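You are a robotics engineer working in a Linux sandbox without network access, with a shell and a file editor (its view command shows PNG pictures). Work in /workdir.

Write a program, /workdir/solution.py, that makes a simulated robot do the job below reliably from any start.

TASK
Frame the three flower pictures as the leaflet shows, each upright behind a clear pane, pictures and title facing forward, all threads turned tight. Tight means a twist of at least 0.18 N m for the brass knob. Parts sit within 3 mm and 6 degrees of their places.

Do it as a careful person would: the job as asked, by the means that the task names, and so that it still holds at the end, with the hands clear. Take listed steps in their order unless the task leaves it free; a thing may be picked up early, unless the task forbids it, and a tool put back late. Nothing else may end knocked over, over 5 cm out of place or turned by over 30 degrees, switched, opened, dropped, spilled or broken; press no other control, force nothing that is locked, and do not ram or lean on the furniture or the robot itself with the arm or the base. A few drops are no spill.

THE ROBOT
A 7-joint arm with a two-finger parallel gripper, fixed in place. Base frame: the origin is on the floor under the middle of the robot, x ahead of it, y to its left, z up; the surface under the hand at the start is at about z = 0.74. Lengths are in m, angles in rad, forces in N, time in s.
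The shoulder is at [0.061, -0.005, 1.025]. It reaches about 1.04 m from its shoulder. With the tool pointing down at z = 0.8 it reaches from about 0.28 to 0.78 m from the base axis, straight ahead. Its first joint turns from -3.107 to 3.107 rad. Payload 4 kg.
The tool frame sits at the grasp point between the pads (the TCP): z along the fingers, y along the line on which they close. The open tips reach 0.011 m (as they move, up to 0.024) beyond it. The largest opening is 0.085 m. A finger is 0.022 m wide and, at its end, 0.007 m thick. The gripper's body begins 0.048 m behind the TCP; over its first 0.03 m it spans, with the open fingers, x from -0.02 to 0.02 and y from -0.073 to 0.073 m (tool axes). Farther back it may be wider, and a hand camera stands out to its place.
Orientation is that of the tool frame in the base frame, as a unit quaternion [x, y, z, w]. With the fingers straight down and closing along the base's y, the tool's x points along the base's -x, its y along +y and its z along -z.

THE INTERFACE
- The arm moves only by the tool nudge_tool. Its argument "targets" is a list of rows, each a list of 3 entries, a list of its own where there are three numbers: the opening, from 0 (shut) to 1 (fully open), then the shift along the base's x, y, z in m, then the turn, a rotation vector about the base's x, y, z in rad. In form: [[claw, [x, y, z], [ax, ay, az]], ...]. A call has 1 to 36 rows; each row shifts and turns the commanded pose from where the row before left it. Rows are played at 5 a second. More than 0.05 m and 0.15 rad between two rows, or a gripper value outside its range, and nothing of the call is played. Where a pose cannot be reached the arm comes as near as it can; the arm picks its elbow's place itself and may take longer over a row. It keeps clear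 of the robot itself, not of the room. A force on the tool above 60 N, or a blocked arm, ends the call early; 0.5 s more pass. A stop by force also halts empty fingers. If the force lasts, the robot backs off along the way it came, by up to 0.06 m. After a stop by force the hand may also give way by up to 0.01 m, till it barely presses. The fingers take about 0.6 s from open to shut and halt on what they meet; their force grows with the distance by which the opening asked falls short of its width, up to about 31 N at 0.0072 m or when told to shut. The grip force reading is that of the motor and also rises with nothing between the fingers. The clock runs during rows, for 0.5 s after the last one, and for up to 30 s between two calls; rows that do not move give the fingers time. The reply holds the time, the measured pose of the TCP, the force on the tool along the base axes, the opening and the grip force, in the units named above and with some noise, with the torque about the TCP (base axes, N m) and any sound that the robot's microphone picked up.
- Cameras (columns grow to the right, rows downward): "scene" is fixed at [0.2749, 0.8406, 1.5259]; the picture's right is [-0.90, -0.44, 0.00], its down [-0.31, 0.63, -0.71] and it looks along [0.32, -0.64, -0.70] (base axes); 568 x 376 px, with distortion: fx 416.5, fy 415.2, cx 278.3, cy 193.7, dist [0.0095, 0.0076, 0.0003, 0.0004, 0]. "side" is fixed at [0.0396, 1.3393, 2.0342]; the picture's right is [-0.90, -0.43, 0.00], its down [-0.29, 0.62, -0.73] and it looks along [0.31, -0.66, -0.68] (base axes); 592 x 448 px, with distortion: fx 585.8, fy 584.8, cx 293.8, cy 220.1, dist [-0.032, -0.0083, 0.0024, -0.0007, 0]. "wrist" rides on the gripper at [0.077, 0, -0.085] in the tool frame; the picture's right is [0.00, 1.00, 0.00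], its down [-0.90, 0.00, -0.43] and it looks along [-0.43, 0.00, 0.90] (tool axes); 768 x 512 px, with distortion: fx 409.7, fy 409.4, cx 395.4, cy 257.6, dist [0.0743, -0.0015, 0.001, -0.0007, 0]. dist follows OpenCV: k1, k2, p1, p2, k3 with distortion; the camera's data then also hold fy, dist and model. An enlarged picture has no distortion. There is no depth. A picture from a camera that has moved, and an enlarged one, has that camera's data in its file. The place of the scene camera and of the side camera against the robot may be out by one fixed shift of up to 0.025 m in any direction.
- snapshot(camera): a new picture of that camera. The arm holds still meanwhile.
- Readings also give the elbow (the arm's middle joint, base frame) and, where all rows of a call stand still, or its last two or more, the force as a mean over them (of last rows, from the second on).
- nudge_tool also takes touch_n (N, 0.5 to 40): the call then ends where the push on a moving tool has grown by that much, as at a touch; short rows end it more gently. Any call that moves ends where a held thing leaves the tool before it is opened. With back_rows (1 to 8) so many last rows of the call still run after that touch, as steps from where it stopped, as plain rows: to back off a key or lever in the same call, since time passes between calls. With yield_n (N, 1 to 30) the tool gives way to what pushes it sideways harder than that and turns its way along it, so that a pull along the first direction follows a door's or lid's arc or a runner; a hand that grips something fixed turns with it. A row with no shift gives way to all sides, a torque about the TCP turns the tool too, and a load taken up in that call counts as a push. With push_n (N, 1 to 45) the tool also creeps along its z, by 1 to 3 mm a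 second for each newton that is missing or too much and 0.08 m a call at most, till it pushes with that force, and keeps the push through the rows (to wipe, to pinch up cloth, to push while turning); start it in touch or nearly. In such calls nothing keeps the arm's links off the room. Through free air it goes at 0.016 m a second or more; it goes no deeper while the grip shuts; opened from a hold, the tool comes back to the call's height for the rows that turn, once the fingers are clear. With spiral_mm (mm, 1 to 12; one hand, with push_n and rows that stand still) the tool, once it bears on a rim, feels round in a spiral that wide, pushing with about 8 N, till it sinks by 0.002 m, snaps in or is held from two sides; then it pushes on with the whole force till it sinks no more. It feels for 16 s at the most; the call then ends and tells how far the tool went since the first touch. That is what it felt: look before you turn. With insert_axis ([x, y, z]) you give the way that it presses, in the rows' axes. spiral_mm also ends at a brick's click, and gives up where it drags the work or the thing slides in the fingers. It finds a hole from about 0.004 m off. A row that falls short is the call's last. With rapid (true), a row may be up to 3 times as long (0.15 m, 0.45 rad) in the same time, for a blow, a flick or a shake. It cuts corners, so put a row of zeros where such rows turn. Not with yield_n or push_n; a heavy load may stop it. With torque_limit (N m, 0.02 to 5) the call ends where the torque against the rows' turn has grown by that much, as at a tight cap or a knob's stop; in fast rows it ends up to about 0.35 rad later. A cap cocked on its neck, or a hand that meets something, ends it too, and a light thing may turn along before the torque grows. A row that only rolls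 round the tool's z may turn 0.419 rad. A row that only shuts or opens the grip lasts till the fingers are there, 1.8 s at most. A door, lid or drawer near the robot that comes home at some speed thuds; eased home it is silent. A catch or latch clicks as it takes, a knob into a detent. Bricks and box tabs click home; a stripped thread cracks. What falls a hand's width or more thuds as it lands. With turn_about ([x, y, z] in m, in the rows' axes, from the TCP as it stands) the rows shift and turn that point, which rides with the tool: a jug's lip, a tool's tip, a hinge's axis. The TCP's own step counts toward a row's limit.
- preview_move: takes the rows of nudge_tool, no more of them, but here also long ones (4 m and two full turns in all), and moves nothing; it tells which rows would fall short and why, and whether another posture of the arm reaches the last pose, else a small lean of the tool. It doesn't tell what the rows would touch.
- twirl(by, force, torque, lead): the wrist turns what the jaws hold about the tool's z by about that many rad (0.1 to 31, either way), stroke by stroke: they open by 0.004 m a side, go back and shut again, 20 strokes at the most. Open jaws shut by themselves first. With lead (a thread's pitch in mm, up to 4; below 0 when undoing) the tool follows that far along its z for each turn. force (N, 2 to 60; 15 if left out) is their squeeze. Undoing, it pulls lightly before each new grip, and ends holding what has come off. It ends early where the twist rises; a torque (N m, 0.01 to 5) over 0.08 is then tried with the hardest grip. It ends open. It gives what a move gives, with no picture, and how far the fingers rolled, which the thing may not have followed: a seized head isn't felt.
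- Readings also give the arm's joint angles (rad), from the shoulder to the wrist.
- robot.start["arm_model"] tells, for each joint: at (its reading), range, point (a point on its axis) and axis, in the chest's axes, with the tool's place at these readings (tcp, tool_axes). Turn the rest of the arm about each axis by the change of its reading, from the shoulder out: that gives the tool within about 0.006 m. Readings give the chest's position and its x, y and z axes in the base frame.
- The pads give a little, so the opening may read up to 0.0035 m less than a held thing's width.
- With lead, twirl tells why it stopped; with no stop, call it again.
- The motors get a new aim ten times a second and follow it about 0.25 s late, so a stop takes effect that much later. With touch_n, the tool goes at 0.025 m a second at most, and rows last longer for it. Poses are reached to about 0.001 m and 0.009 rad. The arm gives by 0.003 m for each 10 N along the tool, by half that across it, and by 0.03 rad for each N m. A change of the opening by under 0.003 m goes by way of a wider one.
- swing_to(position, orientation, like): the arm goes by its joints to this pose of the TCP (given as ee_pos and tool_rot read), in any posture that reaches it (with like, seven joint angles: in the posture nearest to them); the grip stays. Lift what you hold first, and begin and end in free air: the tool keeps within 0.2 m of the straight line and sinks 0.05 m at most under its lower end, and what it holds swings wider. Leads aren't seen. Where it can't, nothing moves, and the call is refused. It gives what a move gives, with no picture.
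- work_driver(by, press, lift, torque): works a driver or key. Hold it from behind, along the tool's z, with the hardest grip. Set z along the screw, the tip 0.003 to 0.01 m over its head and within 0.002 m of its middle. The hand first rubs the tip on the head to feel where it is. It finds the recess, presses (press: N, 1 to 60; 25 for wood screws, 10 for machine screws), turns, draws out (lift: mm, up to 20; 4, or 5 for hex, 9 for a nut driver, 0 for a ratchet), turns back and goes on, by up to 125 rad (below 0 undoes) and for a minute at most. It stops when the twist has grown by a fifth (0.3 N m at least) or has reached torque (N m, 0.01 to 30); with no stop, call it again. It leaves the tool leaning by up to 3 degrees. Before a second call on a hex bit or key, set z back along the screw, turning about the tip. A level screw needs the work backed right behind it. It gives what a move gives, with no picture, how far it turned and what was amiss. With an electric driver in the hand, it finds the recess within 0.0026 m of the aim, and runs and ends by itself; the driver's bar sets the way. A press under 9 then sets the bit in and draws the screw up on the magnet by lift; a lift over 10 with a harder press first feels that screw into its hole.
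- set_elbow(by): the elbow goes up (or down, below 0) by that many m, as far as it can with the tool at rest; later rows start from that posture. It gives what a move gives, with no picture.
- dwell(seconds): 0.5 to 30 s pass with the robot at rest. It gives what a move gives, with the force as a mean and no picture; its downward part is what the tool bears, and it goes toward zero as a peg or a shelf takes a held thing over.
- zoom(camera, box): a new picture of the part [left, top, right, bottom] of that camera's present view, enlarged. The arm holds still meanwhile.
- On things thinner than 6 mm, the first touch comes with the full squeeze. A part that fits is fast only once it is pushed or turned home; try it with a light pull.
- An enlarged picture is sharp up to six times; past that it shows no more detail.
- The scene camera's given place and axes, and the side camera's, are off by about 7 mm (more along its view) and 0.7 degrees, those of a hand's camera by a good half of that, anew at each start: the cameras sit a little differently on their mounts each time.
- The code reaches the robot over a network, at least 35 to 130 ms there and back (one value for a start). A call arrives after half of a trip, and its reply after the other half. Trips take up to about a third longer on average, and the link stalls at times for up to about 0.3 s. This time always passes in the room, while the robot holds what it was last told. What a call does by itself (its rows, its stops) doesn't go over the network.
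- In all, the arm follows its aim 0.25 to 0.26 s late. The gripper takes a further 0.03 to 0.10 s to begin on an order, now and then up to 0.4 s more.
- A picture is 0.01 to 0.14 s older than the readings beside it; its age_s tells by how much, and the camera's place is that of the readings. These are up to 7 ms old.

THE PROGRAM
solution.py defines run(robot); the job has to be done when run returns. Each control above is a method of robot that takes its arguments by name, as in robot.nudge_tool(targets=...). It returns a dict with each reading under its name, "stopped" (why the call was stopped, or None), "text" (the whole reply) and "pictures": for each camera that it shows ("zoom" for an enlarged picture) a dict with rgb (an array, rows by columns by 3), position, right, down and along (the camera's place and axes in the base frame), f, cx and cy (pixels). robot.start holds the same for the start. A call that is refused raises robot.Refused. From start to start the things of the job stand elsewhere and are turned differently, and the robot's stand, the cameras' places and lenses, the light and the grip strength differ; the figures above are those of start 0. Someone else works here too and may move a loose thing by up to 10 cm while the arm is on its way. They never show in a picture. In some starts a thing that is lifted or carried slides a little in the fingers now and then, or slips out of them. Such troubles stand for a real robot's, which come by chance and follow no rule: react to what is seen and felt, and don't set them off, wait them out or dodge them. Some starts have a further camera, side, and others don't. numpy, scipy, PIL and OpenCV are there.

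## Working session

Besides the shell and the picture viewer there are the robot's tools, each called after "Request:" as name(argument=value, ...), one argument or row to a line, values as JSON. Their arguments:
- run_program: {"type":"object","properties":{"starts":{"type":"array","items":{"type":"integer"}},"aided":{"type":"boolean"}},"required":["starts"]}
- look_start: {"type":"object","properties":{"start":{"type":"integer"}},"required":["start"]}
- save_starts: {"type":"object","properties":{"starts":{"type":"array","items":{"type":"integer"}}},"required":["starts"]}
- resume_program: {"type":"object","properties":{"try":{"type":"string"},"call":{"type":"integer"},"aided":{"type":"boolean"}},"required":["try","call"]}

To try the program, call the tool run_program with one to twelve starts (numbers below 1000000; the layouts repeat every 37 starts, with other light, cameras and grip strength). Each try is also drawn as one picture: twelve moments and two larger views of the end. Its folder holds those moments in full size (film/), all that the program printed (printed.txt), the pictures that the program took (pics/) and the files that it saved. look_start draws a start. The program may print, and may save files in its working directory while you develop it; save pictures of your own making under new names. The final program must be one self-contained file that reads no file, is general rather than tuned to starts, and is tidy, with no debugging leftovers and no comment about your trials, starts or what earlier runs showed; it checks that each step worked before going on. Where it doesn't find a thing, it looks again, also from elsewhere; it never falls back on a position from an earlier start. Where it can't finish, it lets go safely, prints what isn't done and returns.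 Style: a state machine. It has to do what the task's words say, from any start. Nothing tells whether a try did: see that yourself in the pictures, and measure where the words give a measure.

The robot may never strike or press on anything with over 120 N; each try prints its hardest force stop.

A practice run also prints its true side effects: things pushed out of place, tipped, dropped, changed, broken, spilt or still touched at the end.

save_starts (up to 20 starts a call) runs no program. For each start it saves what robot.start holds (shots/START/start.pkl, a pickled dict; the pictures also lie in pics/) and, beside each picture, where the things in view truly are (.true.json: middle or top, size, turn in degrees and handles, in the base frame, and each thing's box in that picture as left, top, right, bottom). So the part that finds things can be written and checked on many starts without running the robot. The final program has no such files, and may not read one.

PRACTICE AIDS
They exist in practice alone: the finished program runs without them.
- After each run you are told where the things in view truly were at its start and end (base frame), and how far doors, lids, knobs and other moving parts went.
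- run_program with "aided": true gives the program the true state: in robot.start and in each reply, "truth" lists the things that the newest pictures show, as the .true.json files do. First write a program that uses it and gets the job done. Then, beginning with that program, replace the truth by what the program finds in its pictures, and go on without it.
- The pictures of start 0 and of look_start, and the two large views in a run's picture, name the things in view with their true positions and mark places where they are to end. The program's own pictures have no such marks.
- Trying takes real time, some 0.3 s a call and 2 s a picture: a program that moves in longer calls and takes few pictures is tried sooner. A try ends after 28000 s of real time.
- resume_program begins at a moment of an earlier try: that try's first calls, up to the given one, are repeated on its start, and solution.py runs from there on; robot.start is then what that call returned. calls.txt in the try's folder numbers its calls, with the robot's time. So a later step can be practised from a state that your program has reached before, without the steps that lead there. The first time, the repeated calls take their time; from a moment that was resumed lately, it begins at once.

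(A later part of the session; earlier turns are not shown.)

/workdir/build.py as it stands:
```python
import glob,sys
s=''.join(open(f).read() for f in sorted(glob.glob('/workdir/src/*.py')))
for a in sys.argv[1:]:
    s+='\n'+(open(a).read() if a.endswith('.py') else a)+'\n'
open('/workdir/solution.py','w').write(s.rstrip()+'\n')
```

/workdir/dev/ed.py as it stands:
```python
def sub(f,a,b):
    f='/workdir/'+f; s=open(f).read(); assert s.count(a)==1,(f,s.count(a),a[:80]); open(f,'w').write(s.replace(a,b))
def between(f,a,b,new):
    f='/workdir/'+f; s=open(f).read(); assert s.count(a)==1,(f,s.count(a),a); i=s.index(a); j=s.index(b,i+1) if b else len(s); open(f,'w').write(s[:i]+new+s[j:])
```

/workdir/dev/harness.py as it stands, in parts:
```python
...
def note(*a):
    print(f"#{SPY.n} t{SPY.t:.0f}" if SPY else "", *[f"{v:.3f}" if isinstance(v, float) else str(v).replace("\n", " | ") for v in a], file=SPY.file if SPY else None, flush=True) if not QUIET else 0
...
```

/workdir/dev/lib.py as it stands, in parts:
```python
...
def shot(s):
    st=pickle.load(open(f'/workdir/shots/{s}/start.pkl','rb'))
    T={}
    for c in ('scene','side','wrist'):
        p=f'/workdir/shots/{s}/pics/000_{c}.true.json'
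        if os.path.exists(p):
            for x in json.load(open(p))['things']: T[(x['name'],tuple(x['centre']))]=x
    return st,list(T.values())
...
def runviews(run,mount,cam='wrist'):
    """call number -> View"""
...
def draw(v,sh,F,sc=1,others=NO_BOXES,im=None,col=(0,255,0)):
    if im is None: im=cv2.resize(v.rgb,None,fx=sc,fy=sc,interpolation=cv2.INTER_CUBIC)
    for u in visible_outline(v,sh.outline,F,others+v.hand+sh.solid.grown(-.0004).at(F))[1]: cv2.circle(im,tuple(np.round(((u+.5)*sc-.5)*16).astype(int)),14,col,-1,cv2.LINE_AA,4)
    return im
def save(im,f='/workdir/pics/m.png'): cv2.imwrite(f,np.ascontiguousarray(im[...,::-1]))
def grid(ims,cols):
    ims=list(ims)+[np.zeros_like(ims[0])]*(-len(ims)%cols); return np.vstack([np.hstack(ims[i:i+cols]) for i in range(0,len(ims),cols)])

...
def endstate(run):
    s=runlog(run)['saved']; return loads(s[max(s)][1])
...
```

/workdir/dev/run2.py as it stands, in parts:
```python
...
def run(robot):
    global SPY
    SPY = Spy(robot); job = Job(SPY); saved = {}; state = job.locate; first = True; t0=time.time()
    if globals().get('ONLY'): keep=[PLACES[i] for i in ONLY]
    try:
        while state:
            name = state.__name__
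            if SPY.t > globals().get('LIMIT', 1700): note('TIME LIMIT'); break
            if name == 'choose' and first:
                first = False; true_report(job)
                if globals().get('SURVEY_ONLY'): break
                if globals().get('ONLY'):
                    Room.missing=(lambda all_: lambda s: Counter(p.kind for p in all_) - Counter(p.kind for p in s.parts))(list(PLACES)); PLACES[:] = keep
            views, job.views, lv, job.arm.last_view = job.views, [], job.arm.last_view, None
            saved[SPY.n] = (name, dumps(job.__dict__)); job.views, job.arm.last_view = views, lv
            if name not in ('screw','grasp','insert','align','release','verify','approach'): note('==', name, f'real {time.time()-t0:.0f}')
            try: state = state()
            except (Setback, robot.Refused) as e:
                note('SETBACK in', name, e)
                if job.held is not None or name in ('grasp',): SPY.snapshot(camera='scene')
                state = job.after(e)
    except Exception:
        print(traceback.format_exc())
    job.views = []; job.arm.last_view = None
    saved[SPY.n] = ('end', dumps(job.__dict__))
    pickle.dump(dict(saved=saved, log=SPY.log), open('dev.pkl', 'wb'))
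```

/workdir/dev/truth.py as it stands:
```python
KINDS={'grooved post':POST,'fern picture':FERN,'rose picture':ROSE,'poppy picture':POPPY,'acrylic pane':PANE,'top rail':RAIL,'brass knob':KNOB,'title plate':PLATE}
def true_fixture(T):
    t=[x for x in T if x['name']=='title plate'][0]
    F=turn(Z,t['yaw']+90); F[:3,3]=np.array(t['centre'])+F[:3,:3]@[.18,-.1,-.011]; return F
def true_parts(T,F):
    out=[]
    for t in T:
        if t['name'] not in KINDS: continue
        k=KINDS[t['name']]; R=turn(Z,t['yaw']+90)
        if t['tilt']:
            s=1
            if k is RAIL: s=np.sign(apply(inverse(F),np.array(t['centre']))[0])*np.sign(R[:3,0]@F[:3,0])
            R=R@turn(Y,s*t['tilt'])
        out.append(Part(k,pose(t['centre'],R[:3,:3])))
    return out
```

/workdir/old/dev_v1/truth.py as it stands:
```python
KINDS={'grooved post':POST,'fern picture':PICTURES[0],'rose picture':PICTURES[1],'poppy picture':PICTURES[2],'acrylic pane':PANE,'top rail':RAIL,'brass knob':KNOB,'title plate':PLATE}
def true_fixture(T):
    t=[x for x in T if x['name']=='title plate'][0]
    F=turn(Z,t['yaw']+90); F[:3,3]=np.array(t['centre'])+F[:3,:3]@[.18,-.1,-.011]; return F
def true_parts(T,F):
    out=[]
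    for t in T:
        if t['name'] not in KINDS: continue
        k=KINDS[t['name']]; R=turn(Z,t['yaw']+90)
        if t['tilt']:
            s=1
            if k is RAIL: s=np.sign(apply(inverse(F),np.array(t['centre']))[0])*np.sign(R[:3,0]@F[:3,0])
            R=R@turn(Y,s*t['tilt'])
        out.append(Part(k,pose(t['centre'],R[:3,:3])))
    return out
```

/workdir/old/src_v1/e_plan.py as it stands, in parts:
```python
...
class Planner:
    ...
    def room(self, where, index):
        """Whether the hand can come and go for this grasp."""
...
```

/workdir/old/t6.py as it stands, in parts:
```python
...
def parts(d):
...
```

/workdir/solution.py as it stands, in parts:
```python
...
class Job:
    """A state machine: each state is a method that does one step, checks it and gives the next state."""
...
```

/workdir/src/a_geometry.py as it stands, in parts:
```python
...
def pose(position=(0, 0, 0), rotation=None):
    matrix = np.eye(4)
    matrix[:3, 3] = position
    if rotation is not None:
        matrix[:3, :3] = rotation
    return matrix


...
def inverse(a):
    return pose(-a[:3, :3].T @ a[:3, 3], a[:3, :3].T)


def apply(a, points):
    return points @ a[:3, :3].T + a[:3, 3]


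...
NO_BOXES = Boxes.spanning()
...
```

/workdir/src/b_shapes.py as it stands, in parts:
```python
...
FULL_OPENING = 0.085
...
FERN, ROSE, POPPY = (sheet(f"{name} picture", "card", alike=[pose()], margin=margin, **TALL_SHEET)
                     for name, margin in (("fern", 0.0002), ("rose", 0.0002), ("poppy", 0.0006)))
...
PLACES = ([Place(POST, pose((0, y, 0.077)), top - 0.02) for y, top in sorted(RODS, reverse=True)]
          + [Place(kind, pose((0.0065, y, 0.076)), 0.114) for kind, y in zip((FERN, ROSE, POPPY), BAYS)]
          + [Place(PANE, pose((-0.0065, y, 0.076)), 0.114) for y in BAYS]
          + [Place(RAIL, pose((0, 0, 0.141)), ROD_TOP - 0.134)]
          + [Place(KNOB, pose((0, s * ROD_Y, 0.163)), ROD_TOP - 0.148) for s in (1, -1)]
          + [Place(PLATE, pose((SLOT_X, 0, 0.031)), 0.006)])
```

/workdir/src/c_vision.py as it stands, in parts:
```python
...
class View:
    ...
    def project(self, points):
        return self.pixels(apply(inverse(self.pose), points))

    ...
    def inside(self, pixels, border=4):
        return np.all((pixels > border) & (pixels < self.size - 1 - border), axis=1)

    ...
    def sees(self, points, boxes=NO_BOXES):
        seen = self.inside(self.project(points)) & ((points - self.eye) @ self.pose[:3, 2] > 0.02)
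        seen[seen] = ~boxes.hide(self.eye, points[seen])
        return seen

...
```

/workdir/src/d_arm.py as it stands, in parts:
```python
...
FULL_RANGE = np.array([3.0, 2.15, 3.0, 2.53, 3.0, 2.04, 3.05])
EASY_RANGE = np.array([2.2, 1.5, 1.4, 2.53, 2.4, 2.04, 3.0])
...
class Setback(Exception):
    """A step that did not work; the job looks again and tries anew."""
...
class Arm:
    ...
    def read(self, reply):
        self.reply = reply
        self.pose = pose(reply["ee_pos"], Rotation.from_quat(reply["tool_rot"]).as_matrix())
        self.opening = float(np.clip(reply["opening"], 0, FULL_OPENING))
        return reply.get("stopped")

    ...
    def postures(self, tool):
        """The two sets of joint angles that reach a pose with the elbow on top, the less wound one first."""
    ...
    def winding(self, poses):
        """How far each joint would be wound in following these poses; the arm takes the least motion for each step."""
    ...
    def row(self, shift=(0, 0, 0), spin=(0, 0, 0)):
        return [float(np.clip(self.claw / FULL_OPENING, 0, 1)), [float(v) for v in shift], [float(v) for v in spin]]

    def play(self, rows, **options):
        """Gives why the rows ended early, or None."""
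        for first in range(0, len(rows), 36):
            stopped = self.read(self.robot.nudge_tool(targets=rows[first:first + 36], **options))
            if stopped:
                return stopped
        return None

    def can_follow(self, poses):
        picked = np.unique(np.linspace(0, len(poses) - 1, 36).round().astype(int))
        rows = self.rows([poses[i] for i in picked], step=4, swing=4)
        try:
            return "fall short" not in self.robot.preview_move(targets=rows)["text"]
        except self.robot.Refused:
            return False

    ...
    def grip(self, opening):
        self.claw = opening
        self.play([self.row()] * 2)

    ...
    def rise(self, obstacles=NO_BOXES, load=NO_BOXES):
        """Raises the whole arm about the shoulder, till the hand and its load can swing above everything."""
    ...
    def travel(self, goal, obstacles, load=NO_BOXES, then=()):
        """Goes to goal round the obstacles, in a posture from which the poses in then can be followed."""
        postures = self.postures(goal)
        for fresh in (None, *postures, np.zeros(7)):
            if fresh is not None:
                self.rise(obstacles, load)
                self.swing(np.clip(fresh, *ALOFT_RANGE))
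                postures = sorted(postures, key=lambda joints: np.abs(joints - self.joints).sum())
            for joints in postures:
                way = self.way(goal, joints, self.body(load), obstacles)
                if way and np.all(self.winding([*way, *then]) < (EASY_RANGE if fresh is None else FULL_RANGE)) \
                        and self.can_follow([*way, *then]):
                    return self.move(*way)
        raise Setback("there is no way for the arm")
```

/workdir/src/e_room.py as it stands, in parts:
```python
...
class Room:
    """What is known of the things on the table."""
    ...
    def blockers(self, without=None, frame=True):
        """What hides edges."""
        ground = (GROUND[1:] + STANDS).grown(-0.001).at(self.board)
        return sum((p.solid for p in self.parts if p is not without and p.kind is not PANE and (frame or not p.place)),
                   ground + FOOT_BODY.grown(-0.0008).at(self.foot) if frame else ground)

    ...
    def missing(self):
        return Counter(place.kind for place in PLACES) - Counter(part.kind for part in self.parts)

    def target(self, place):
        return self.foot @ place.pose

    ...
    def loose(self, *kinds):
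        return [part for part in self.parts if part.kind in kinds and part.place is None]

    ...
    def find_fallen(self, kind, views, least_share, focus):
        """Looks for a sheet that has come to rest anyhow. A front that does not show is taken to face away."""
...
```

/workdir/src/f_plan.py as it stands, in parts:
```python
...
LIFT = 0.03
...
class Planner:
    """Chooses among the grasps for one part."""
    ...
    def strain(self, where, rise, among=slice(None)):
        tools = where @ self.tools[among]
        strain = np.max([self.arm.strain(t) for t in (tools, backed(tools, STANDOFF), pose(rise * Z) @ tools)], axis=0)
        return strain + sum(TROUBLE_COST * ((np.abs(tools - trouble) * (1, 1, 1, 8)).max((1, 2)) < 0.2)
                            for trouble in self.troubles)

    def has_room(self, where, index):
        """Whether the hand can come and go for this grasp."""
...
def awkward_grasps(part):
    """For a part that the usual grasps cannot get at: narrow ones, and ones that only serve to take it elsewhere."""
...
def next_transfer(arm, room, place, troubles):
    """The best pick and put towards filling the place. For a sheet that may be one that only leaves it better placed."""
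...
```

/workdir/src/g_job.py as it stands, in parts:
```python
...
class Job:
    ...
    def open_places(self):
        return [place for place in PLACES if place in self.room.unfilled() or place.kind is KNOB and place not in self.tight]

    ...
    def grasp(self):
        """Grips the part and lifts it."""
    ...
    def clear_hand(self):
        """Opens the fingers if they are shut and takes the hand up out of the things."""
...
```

```bash
cd /workdir && python - <<'E'
exec(open('/workdir/dev/ed.py').read())
sub('src/d_arm.py','''        postures = self.postures(goal)
        for fresh in (None, *postures, np.zeros(7)):
            if fresh is not None:
                self.rise(obstacles, load)
''','''        postures, limits = self.postures(goal), EASY_RANGE if load is NO_BOXES else np.minimum(EASY_RANGE + 0.25, FULL_RANGE)
        for fresh in (None, *postures, np.zeros(7)):
            if fresh is not None:
                limits = FULL_RANGE
                self.rise(obstacles, load)
''')
sub('src/d_arm.py','''                if way and np.all(self.winding([*way, *then]) < (EASY_RANGE if fresh is None else FULL_RANGE)) \\
                        and self.can_follow([*way, *then]):
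''','''                if way and np.all(self.winding([*way, *then]) < limits) and self.can_follow([*way, *then]):
''')
E
cat > dev/drops.py <<'E'
# dev only: lets each sheet go once on its way, to practise the recovery
MOST_VIEWS, MOST_EFFORTS = 11, 14
DROPPED, SKIPPED, ALL_PLACES = [], Counter(), list(PLACES)
Room.missing = lambda s: Counter(p.kind for p in ALL_PLACES) - SKIPPED - Counter(p.kind for p in s.parts)
_carry, _give_up, _go = Job.carry, Job.give_up, Arm.go
INJECT = [None]
def carry(self):
    t = self.transfer; first = self.open_places()[0]
    if t.part.kind.stands and first not in DROPPED and ALL_PLACES.index(first) in globals().get('DROPS', range(14)):
        DROPPED.append(first); INJECT[0] = np.random.default_rng(int(abs(self.arm.pose[0, 3]) * 1e7)).uniform()
    try: return _carry(self)
    finally: INJECT[0] = None
def go(self, poses, step=0.045):
    if INJECT[0] is None: return _go(self, poses, step)
    rows = self.rows(poses, step); k = int(INJECT[0] * len(rows)); INJECT[0] = None
    wide = min(1.0, (self.opening + 0.007) / FULL_OPENING)
    rows = rows[:k] + [[wide, *r[1:]] for r in (rows[k:] + [self.row()] * 3)[:3]]
    self.play(rows); self.grip(0.0); note('INJECTED DROP', k, self.pose[:3, 3], self.opening)
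    raise Setback('the held thing left the tool')
def give_up(self):
    if self.room is None or self.held is not None: return _give_up(self)
    kind = next(iter(self.room.missing()), self.open_places()[0].kind if self.open_places() else None)
    place = next((p for p in self.open_places() if p.kind is kind), None)
    note('SKIP', kind and kind.name, self.reason)
    if place is None: return _give_up(self)
    PLACES.remove(place); SKIPPED[kind] += 1; self.efforts = 0; self.focus = None; self.room.doubtful = []
    odd = [p for p in self.room.loose(kind) if not p.in_stand]
    self.room.parts = [p for p in self.room.parts if p not in odd]
    self.clear_hand()
    return self.choose
Job.carry, Job.give_up, Arm.go = carry, give_up, go
E
cat > t39.py <<'E'
exec(open('dev/lib.py').read())
ims=[]
for run,n,nm,kind in (('019_start6',220,'fern',FERN),('019_start7',257,'poppy',POPPY)):
    S=endstate(run); V=runviews(run,S['arm'].mount); r=S['room']; vs=[]
    r.tumbled=set()
    for p in r.parts: p.unread=False
    for k,v in V.items():
        t=[x for x in v.truth if nm in x['name']]
        if k>n and t:
            c=np.array(t[0]['centre']); u=v.project(c[None])[0]
            if v.inside(u[None],40)[0] and v.sees(c[None],v.hand)[0] and len(vs)<5: vs.append(v)
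    t0=time.time(); r.find_fallen(kind,vs,.68,c+(.05,.05,0)); p=r.parts[-1]; print(run,'true',apply(inverse(r.board),c),time.time()-t0,p.kind.name,p.unread)
    class R: start=shot(int(run.split('start')[1]))[0]
    t0=time.time(); t=next_transfer(Arm(R()),r,next(q for q in PLACES if q.kind is kind),[]); print(time.time()-t0,t and (t.grasp.tilt,t.grasp.press,t.cost,t.place is not None,t.target[2,:3]))
    for v in vs[:4]:
        im=draw(v,kind,p.pose,1,r.blockers(p)); u=v.project(c[None])[0]
        x0,y0=np.clip(u[0]-190,0,768-380).astype(int),np.clip(u[1]-150,0,512-300).astype(int); ims.append(im[y0:y0+300,x0:x0+380])
save(grid(ims,4))
E
python t39.py; timeout 300 python t43.py 3 | tail -3
```

```text
 fallen fern picture [(0.88, array([-0.078,  0.401,  0.01 ]), array([ 0.91, -0.42,  0.03])), (0.87, array([-0.078,  0.401,  0.01 ]), array([-0.91,  0.42,  0.03])), (0.73, array([-0.08 ,  0.407,  0.009]), array([-0.85,  0.53,  0.  ]))]
 front 0.953
019_start6 true [-0.078  0.402  0.009] 8.973131656646729 fern picture False
2.7274394035339355 None
 fallen poppy picture [(0.75, array([-0.203,  0.293,  0.061]), array([0.43, 0.1 , 0.9 ])), (0.59, array([-0.165,  0.097,  0.046]), array([-0.61,  0.79, -0.01])), (0.55, array([-0.059,  0.101,  0.06 ]), array([-0.76,  0.65, -0.1 ]))]
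 front 0.924
019_start7 true [-0.203  0.294  0.064] 14.892792701721191 poppy picture False
0.6525309085845947 (60, 0.0, np.float64(0.384), True, array([ 0., -0.,  1.]))
3 pane down (-0.13,-0.23) 8s stand(t90 z0 s c3.0) PLACE(t60 z48  c0.4)
3 title down (-0.20,-0.02) 2s stand(t40 z1 s c9.9) stand(t0 z-1  c2.0) read^ PLACE(t60 z10  c0.9)
3 title up   (-0.18,-0.06) 3s flat(t-90 z0 s c6.6) PLACE(t50 z1 s c2.5)
```

View /workdir/pics/m.png

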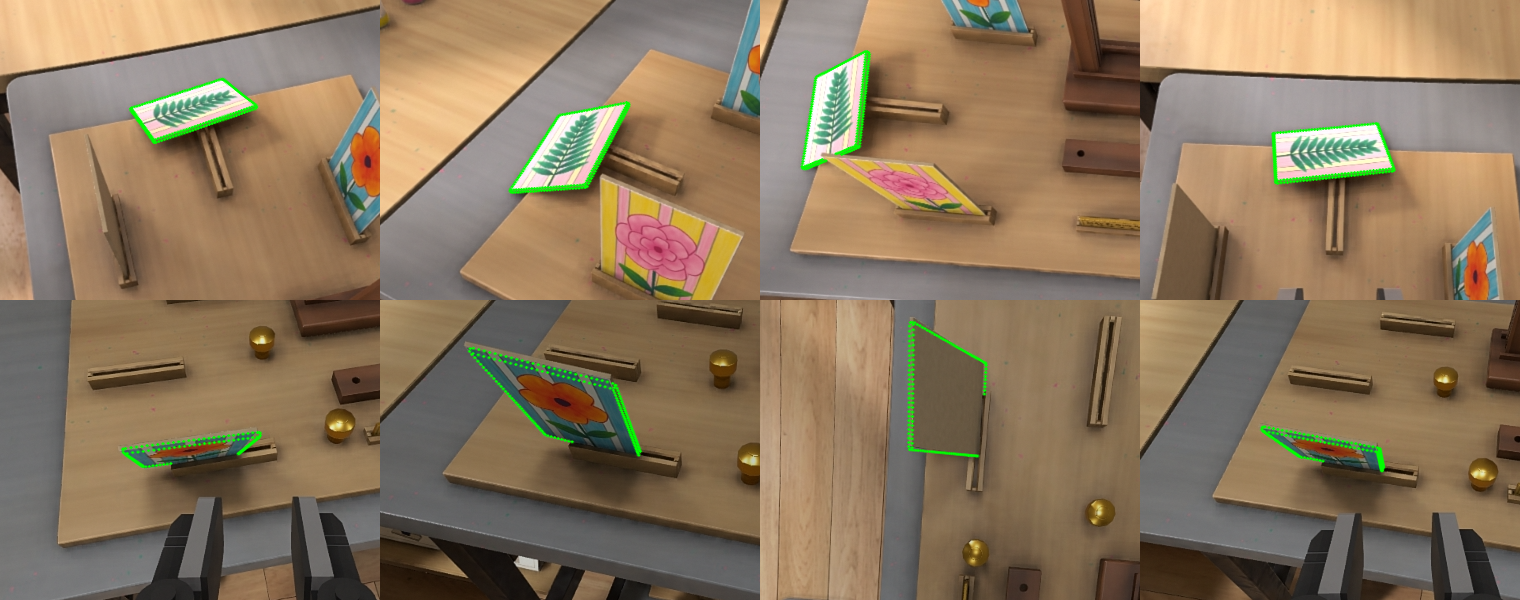

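```bash
cd /workdir && cat > t45.py <<'E'
exec(open('dev/lib.py').read())
run,n,nm,kind='019_start6',220,'fern',FERN
S=endstate(run); V=runviews(run,S['arm'].mount); r=S['room']; vs=[]; r.tumbled=set()
for p in r.parts: p.unread=False
for k,v in V.items():
    t=[x for x in v.truth if nm in x['name']]
    if k>n and t:
        c=np.array(t[0]['centre']); u=v.project(c[None])[0]
        if v.inside(u[None],40)[0] and v.sees(c[None],v.hand)[0] and len(vs)<5: vs.append(v)
r.find_fallen(kind,vs,.68,c+(.05,.05,0)); p=r.parts[-1]
class R: start=shot(6)[0]
arm=Arm(R()); print(inverse(r.board)@p.pose, p.pose[:3,3], apply(inverse(r.board),arm.shoulder))
P=Planner(arm,r,p,[],awkward_grasps(p)); s=P.strain(p.pose,LIFT)
fin=np.flatnonzero(np.isfinite(s)); print(len(s),len(fin),sorted(set(P.grasps[i].tilt for i in fin)))
room=[i for i in range(len(s)) if P.has_room(p.pose,i)]
print([(P.grasps[i].tilt,bool(P.grasps[i].press),round(float(s[i]),1),(p.pose@P.grasps[i].tool)[:3,2].round(1)) for i in room][:60])
E
python t45.py
```

```text
 fallen fern picture [(0.88, array([-0.078,  0.401,  0.01 ]), array([ 0.91, -0.42,  0.03])), (0.87, array([-0.078,  0.401,  0.01 ]), array([-0.91,  0.42,  0.03])), (0.73, array([-0.08 ,  0.407,  0.009]), array([-0.85,  0.53,  0.  ]))]
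 front 0.953
[[ 0.043 -0.162  0.986 -0.078]
 [-0.417  0.894  0.165  0.401]
 [-0.908 -0.418 -0.029  0.01 ]
 [ 0.     0.     0.     1.   ]] [0.487 0.676 0.761] [-0.505 -0.275  0.274]
1524 116 [-180, -175, -170, -165, -160, -155, -140, 140, 155, 160, 165, 170, 175]
[(-140, True, inf, array([ 0.8, -0.1, -0.6])), (-140, True, inf, array([ 0.8, -0.1, -0.6])), (-140, True, inf, array([ 0.8, -0.1, -0.6])), (-140, True, inf, array([ 0.8, -0.1, -0.6])), (-140, True, inf, array([ 0.8, -0.1, -0.6])), (-140, True, inf, array([ 0.8, -0.1, -0.6])), (-140, True, inf, array([ 0.8, -0.1, -0.6])), (-130, True, inf, array([ 0.7, -0.2, -0.7])), (-130, True, inf, array([ 0.7, -0.2, -0.7])), (-130, True, inf, array([ 0.7, -0.2, -0.7])), (-130, True, inf, array([ 0.7, -0.2, -0.7])), (-130, True, inf, array([ 0.7, -0.2, -0.7])), (-130, True, inf, array([ 0.7, -0.2, -0.7])), (-130, True, inf, array([ 0.7, -0.2, -0.7])), (-130, True, inf, array([ 0.7, -0.2, -0.7])), (-120, True, inf, array([ 0.5, -0.3, -0.8])), (-120, True, inf, array([ 0.5, -0.3, -0.8])), (-120, True, inf, array([ 0.5, -0.3, -0.8])), (-120, True, inf, array([ 0.5, -0.3, -0.8])), (-120, True, inf, array([ 0.5, -0.3, -0.8])), (-120, True, inf, array([ 0.5, -0.3, -0.8])), (-120, True, inf, array([ 0.5, -0.3, -0.8])), (-120, True, inf, array([ 0.5, -0.3, -0.8])), (-110, True, inf, array([ 0.4, -0.3, -0.9])), (-110, True, inf, array([ 0.4, -0.3, -0.9])), (-110, True, inf, array([ 0.4, -0.3, -0.9])), (-110, True, inf, array([ 0.4, -0.3, -0.9])), (-110, True, inf, array([ 0.4, -0.3, -0.9])), (-110, True, inf, array([ 0.4, -0.3, -0.9])), (-110, True, inf, array([ 0.4, -0.3, -0.9])), (-110, True, inf, array([ 0.4, -0.3, -0.9])), (-100, True, inf, array([ 0.2, -0.4, -0.9])), (-100, True, inf, array([ 0.2, -0.4, -0.9])), (-100, True, inf, array([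 0.2, -0.4, -0.9])), (-100, True, inf, array([ 0.2, -0.4, -0.9])), (-100, True, inf, array([ 0.2, -0.4, -0.9])), (-100, True, inf, array([ 0.2, -0.4, -0.9])), (-100, True, inf, array([ 0.2, -0.4, -0.9])), (-100, True, inf, array([ 0.2, -0.4, -0.9])), (-90, True, inf, array([ 0. , -0.4, -0.9])), (-90, True, inf, array([ 0. , -0.4, -0.9])), (-90, True, inf, array([ 0. , -0.4, -0.9])), (-90, True, inf, array([ 0. , -0.4, -0.9])), (-90, True, inf, array([ 0. , -0.4, -0.9])), (-80, True, inf, array([-0.1, -0.4, -0.9])), (-80, True, inf, array([-0.1, -0.4, -0.9])), (-80, True, inf, array([-0.1, -0.4, -0.9])), (-80, True, inf, array([-0.1, -0.4, -0.9])), (-80, True, inf, array([-0.1, -0.4, -0.9])), (-70, True, inf, array([-0.3, -0.4, -0.8])), (-70, True, inf, array([-0.3, -0.4, -0.8])), (-70, True, inf, array([-0.3, -0.4, -0.8])), (-70, True, inf, array([-0.3, -0.4, -0.8])), (-70, True, inf, array([-0.3, -0.4, -0.8])), (-60, True, inf, array([-0.5, -0.4, -0.8])), (-60, True, inf, array([-0.5, -0.4, -0.8])), (-60, True, inf, array([-0.5, -0.4, -0.8])), (-60, True, inf, array([-0.5, -0.4, -0.8])), (-60, True, inf, array([-0.5, -0.4, -0.8])), (-60, True, inf, array([-0.5, -0.4, -0.8]))]
```

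```bash
cd /workdir && python - <<'E'
exec(open('/workdir/dev/ed.py').read())
sub('dev/run2.py',"Room.missing=(lambda all_: lambda s: Counter(p.kind for p in all_) - Counter(p.kind for p in s.parts))(list(PLACES)); PLACES[:] = keep",
"Room.missing=(lambda all_: lambda s: Counter(p.kind for p in all_) - globals().get('SKIPPED', Counter()) - Counter(p.kind for p in s.parts))(list(PLACES)); PLACES[:] = keep")
E
cp -r src old/src_020; python build.py dev/truth.py dev/harness.py "ONLY=[0,1,2,3,4,6,7,9,13]" LIMIT=2400 dev/run2.py dev/drops.py && python -c "import solution"
```

```text
(no output)
```

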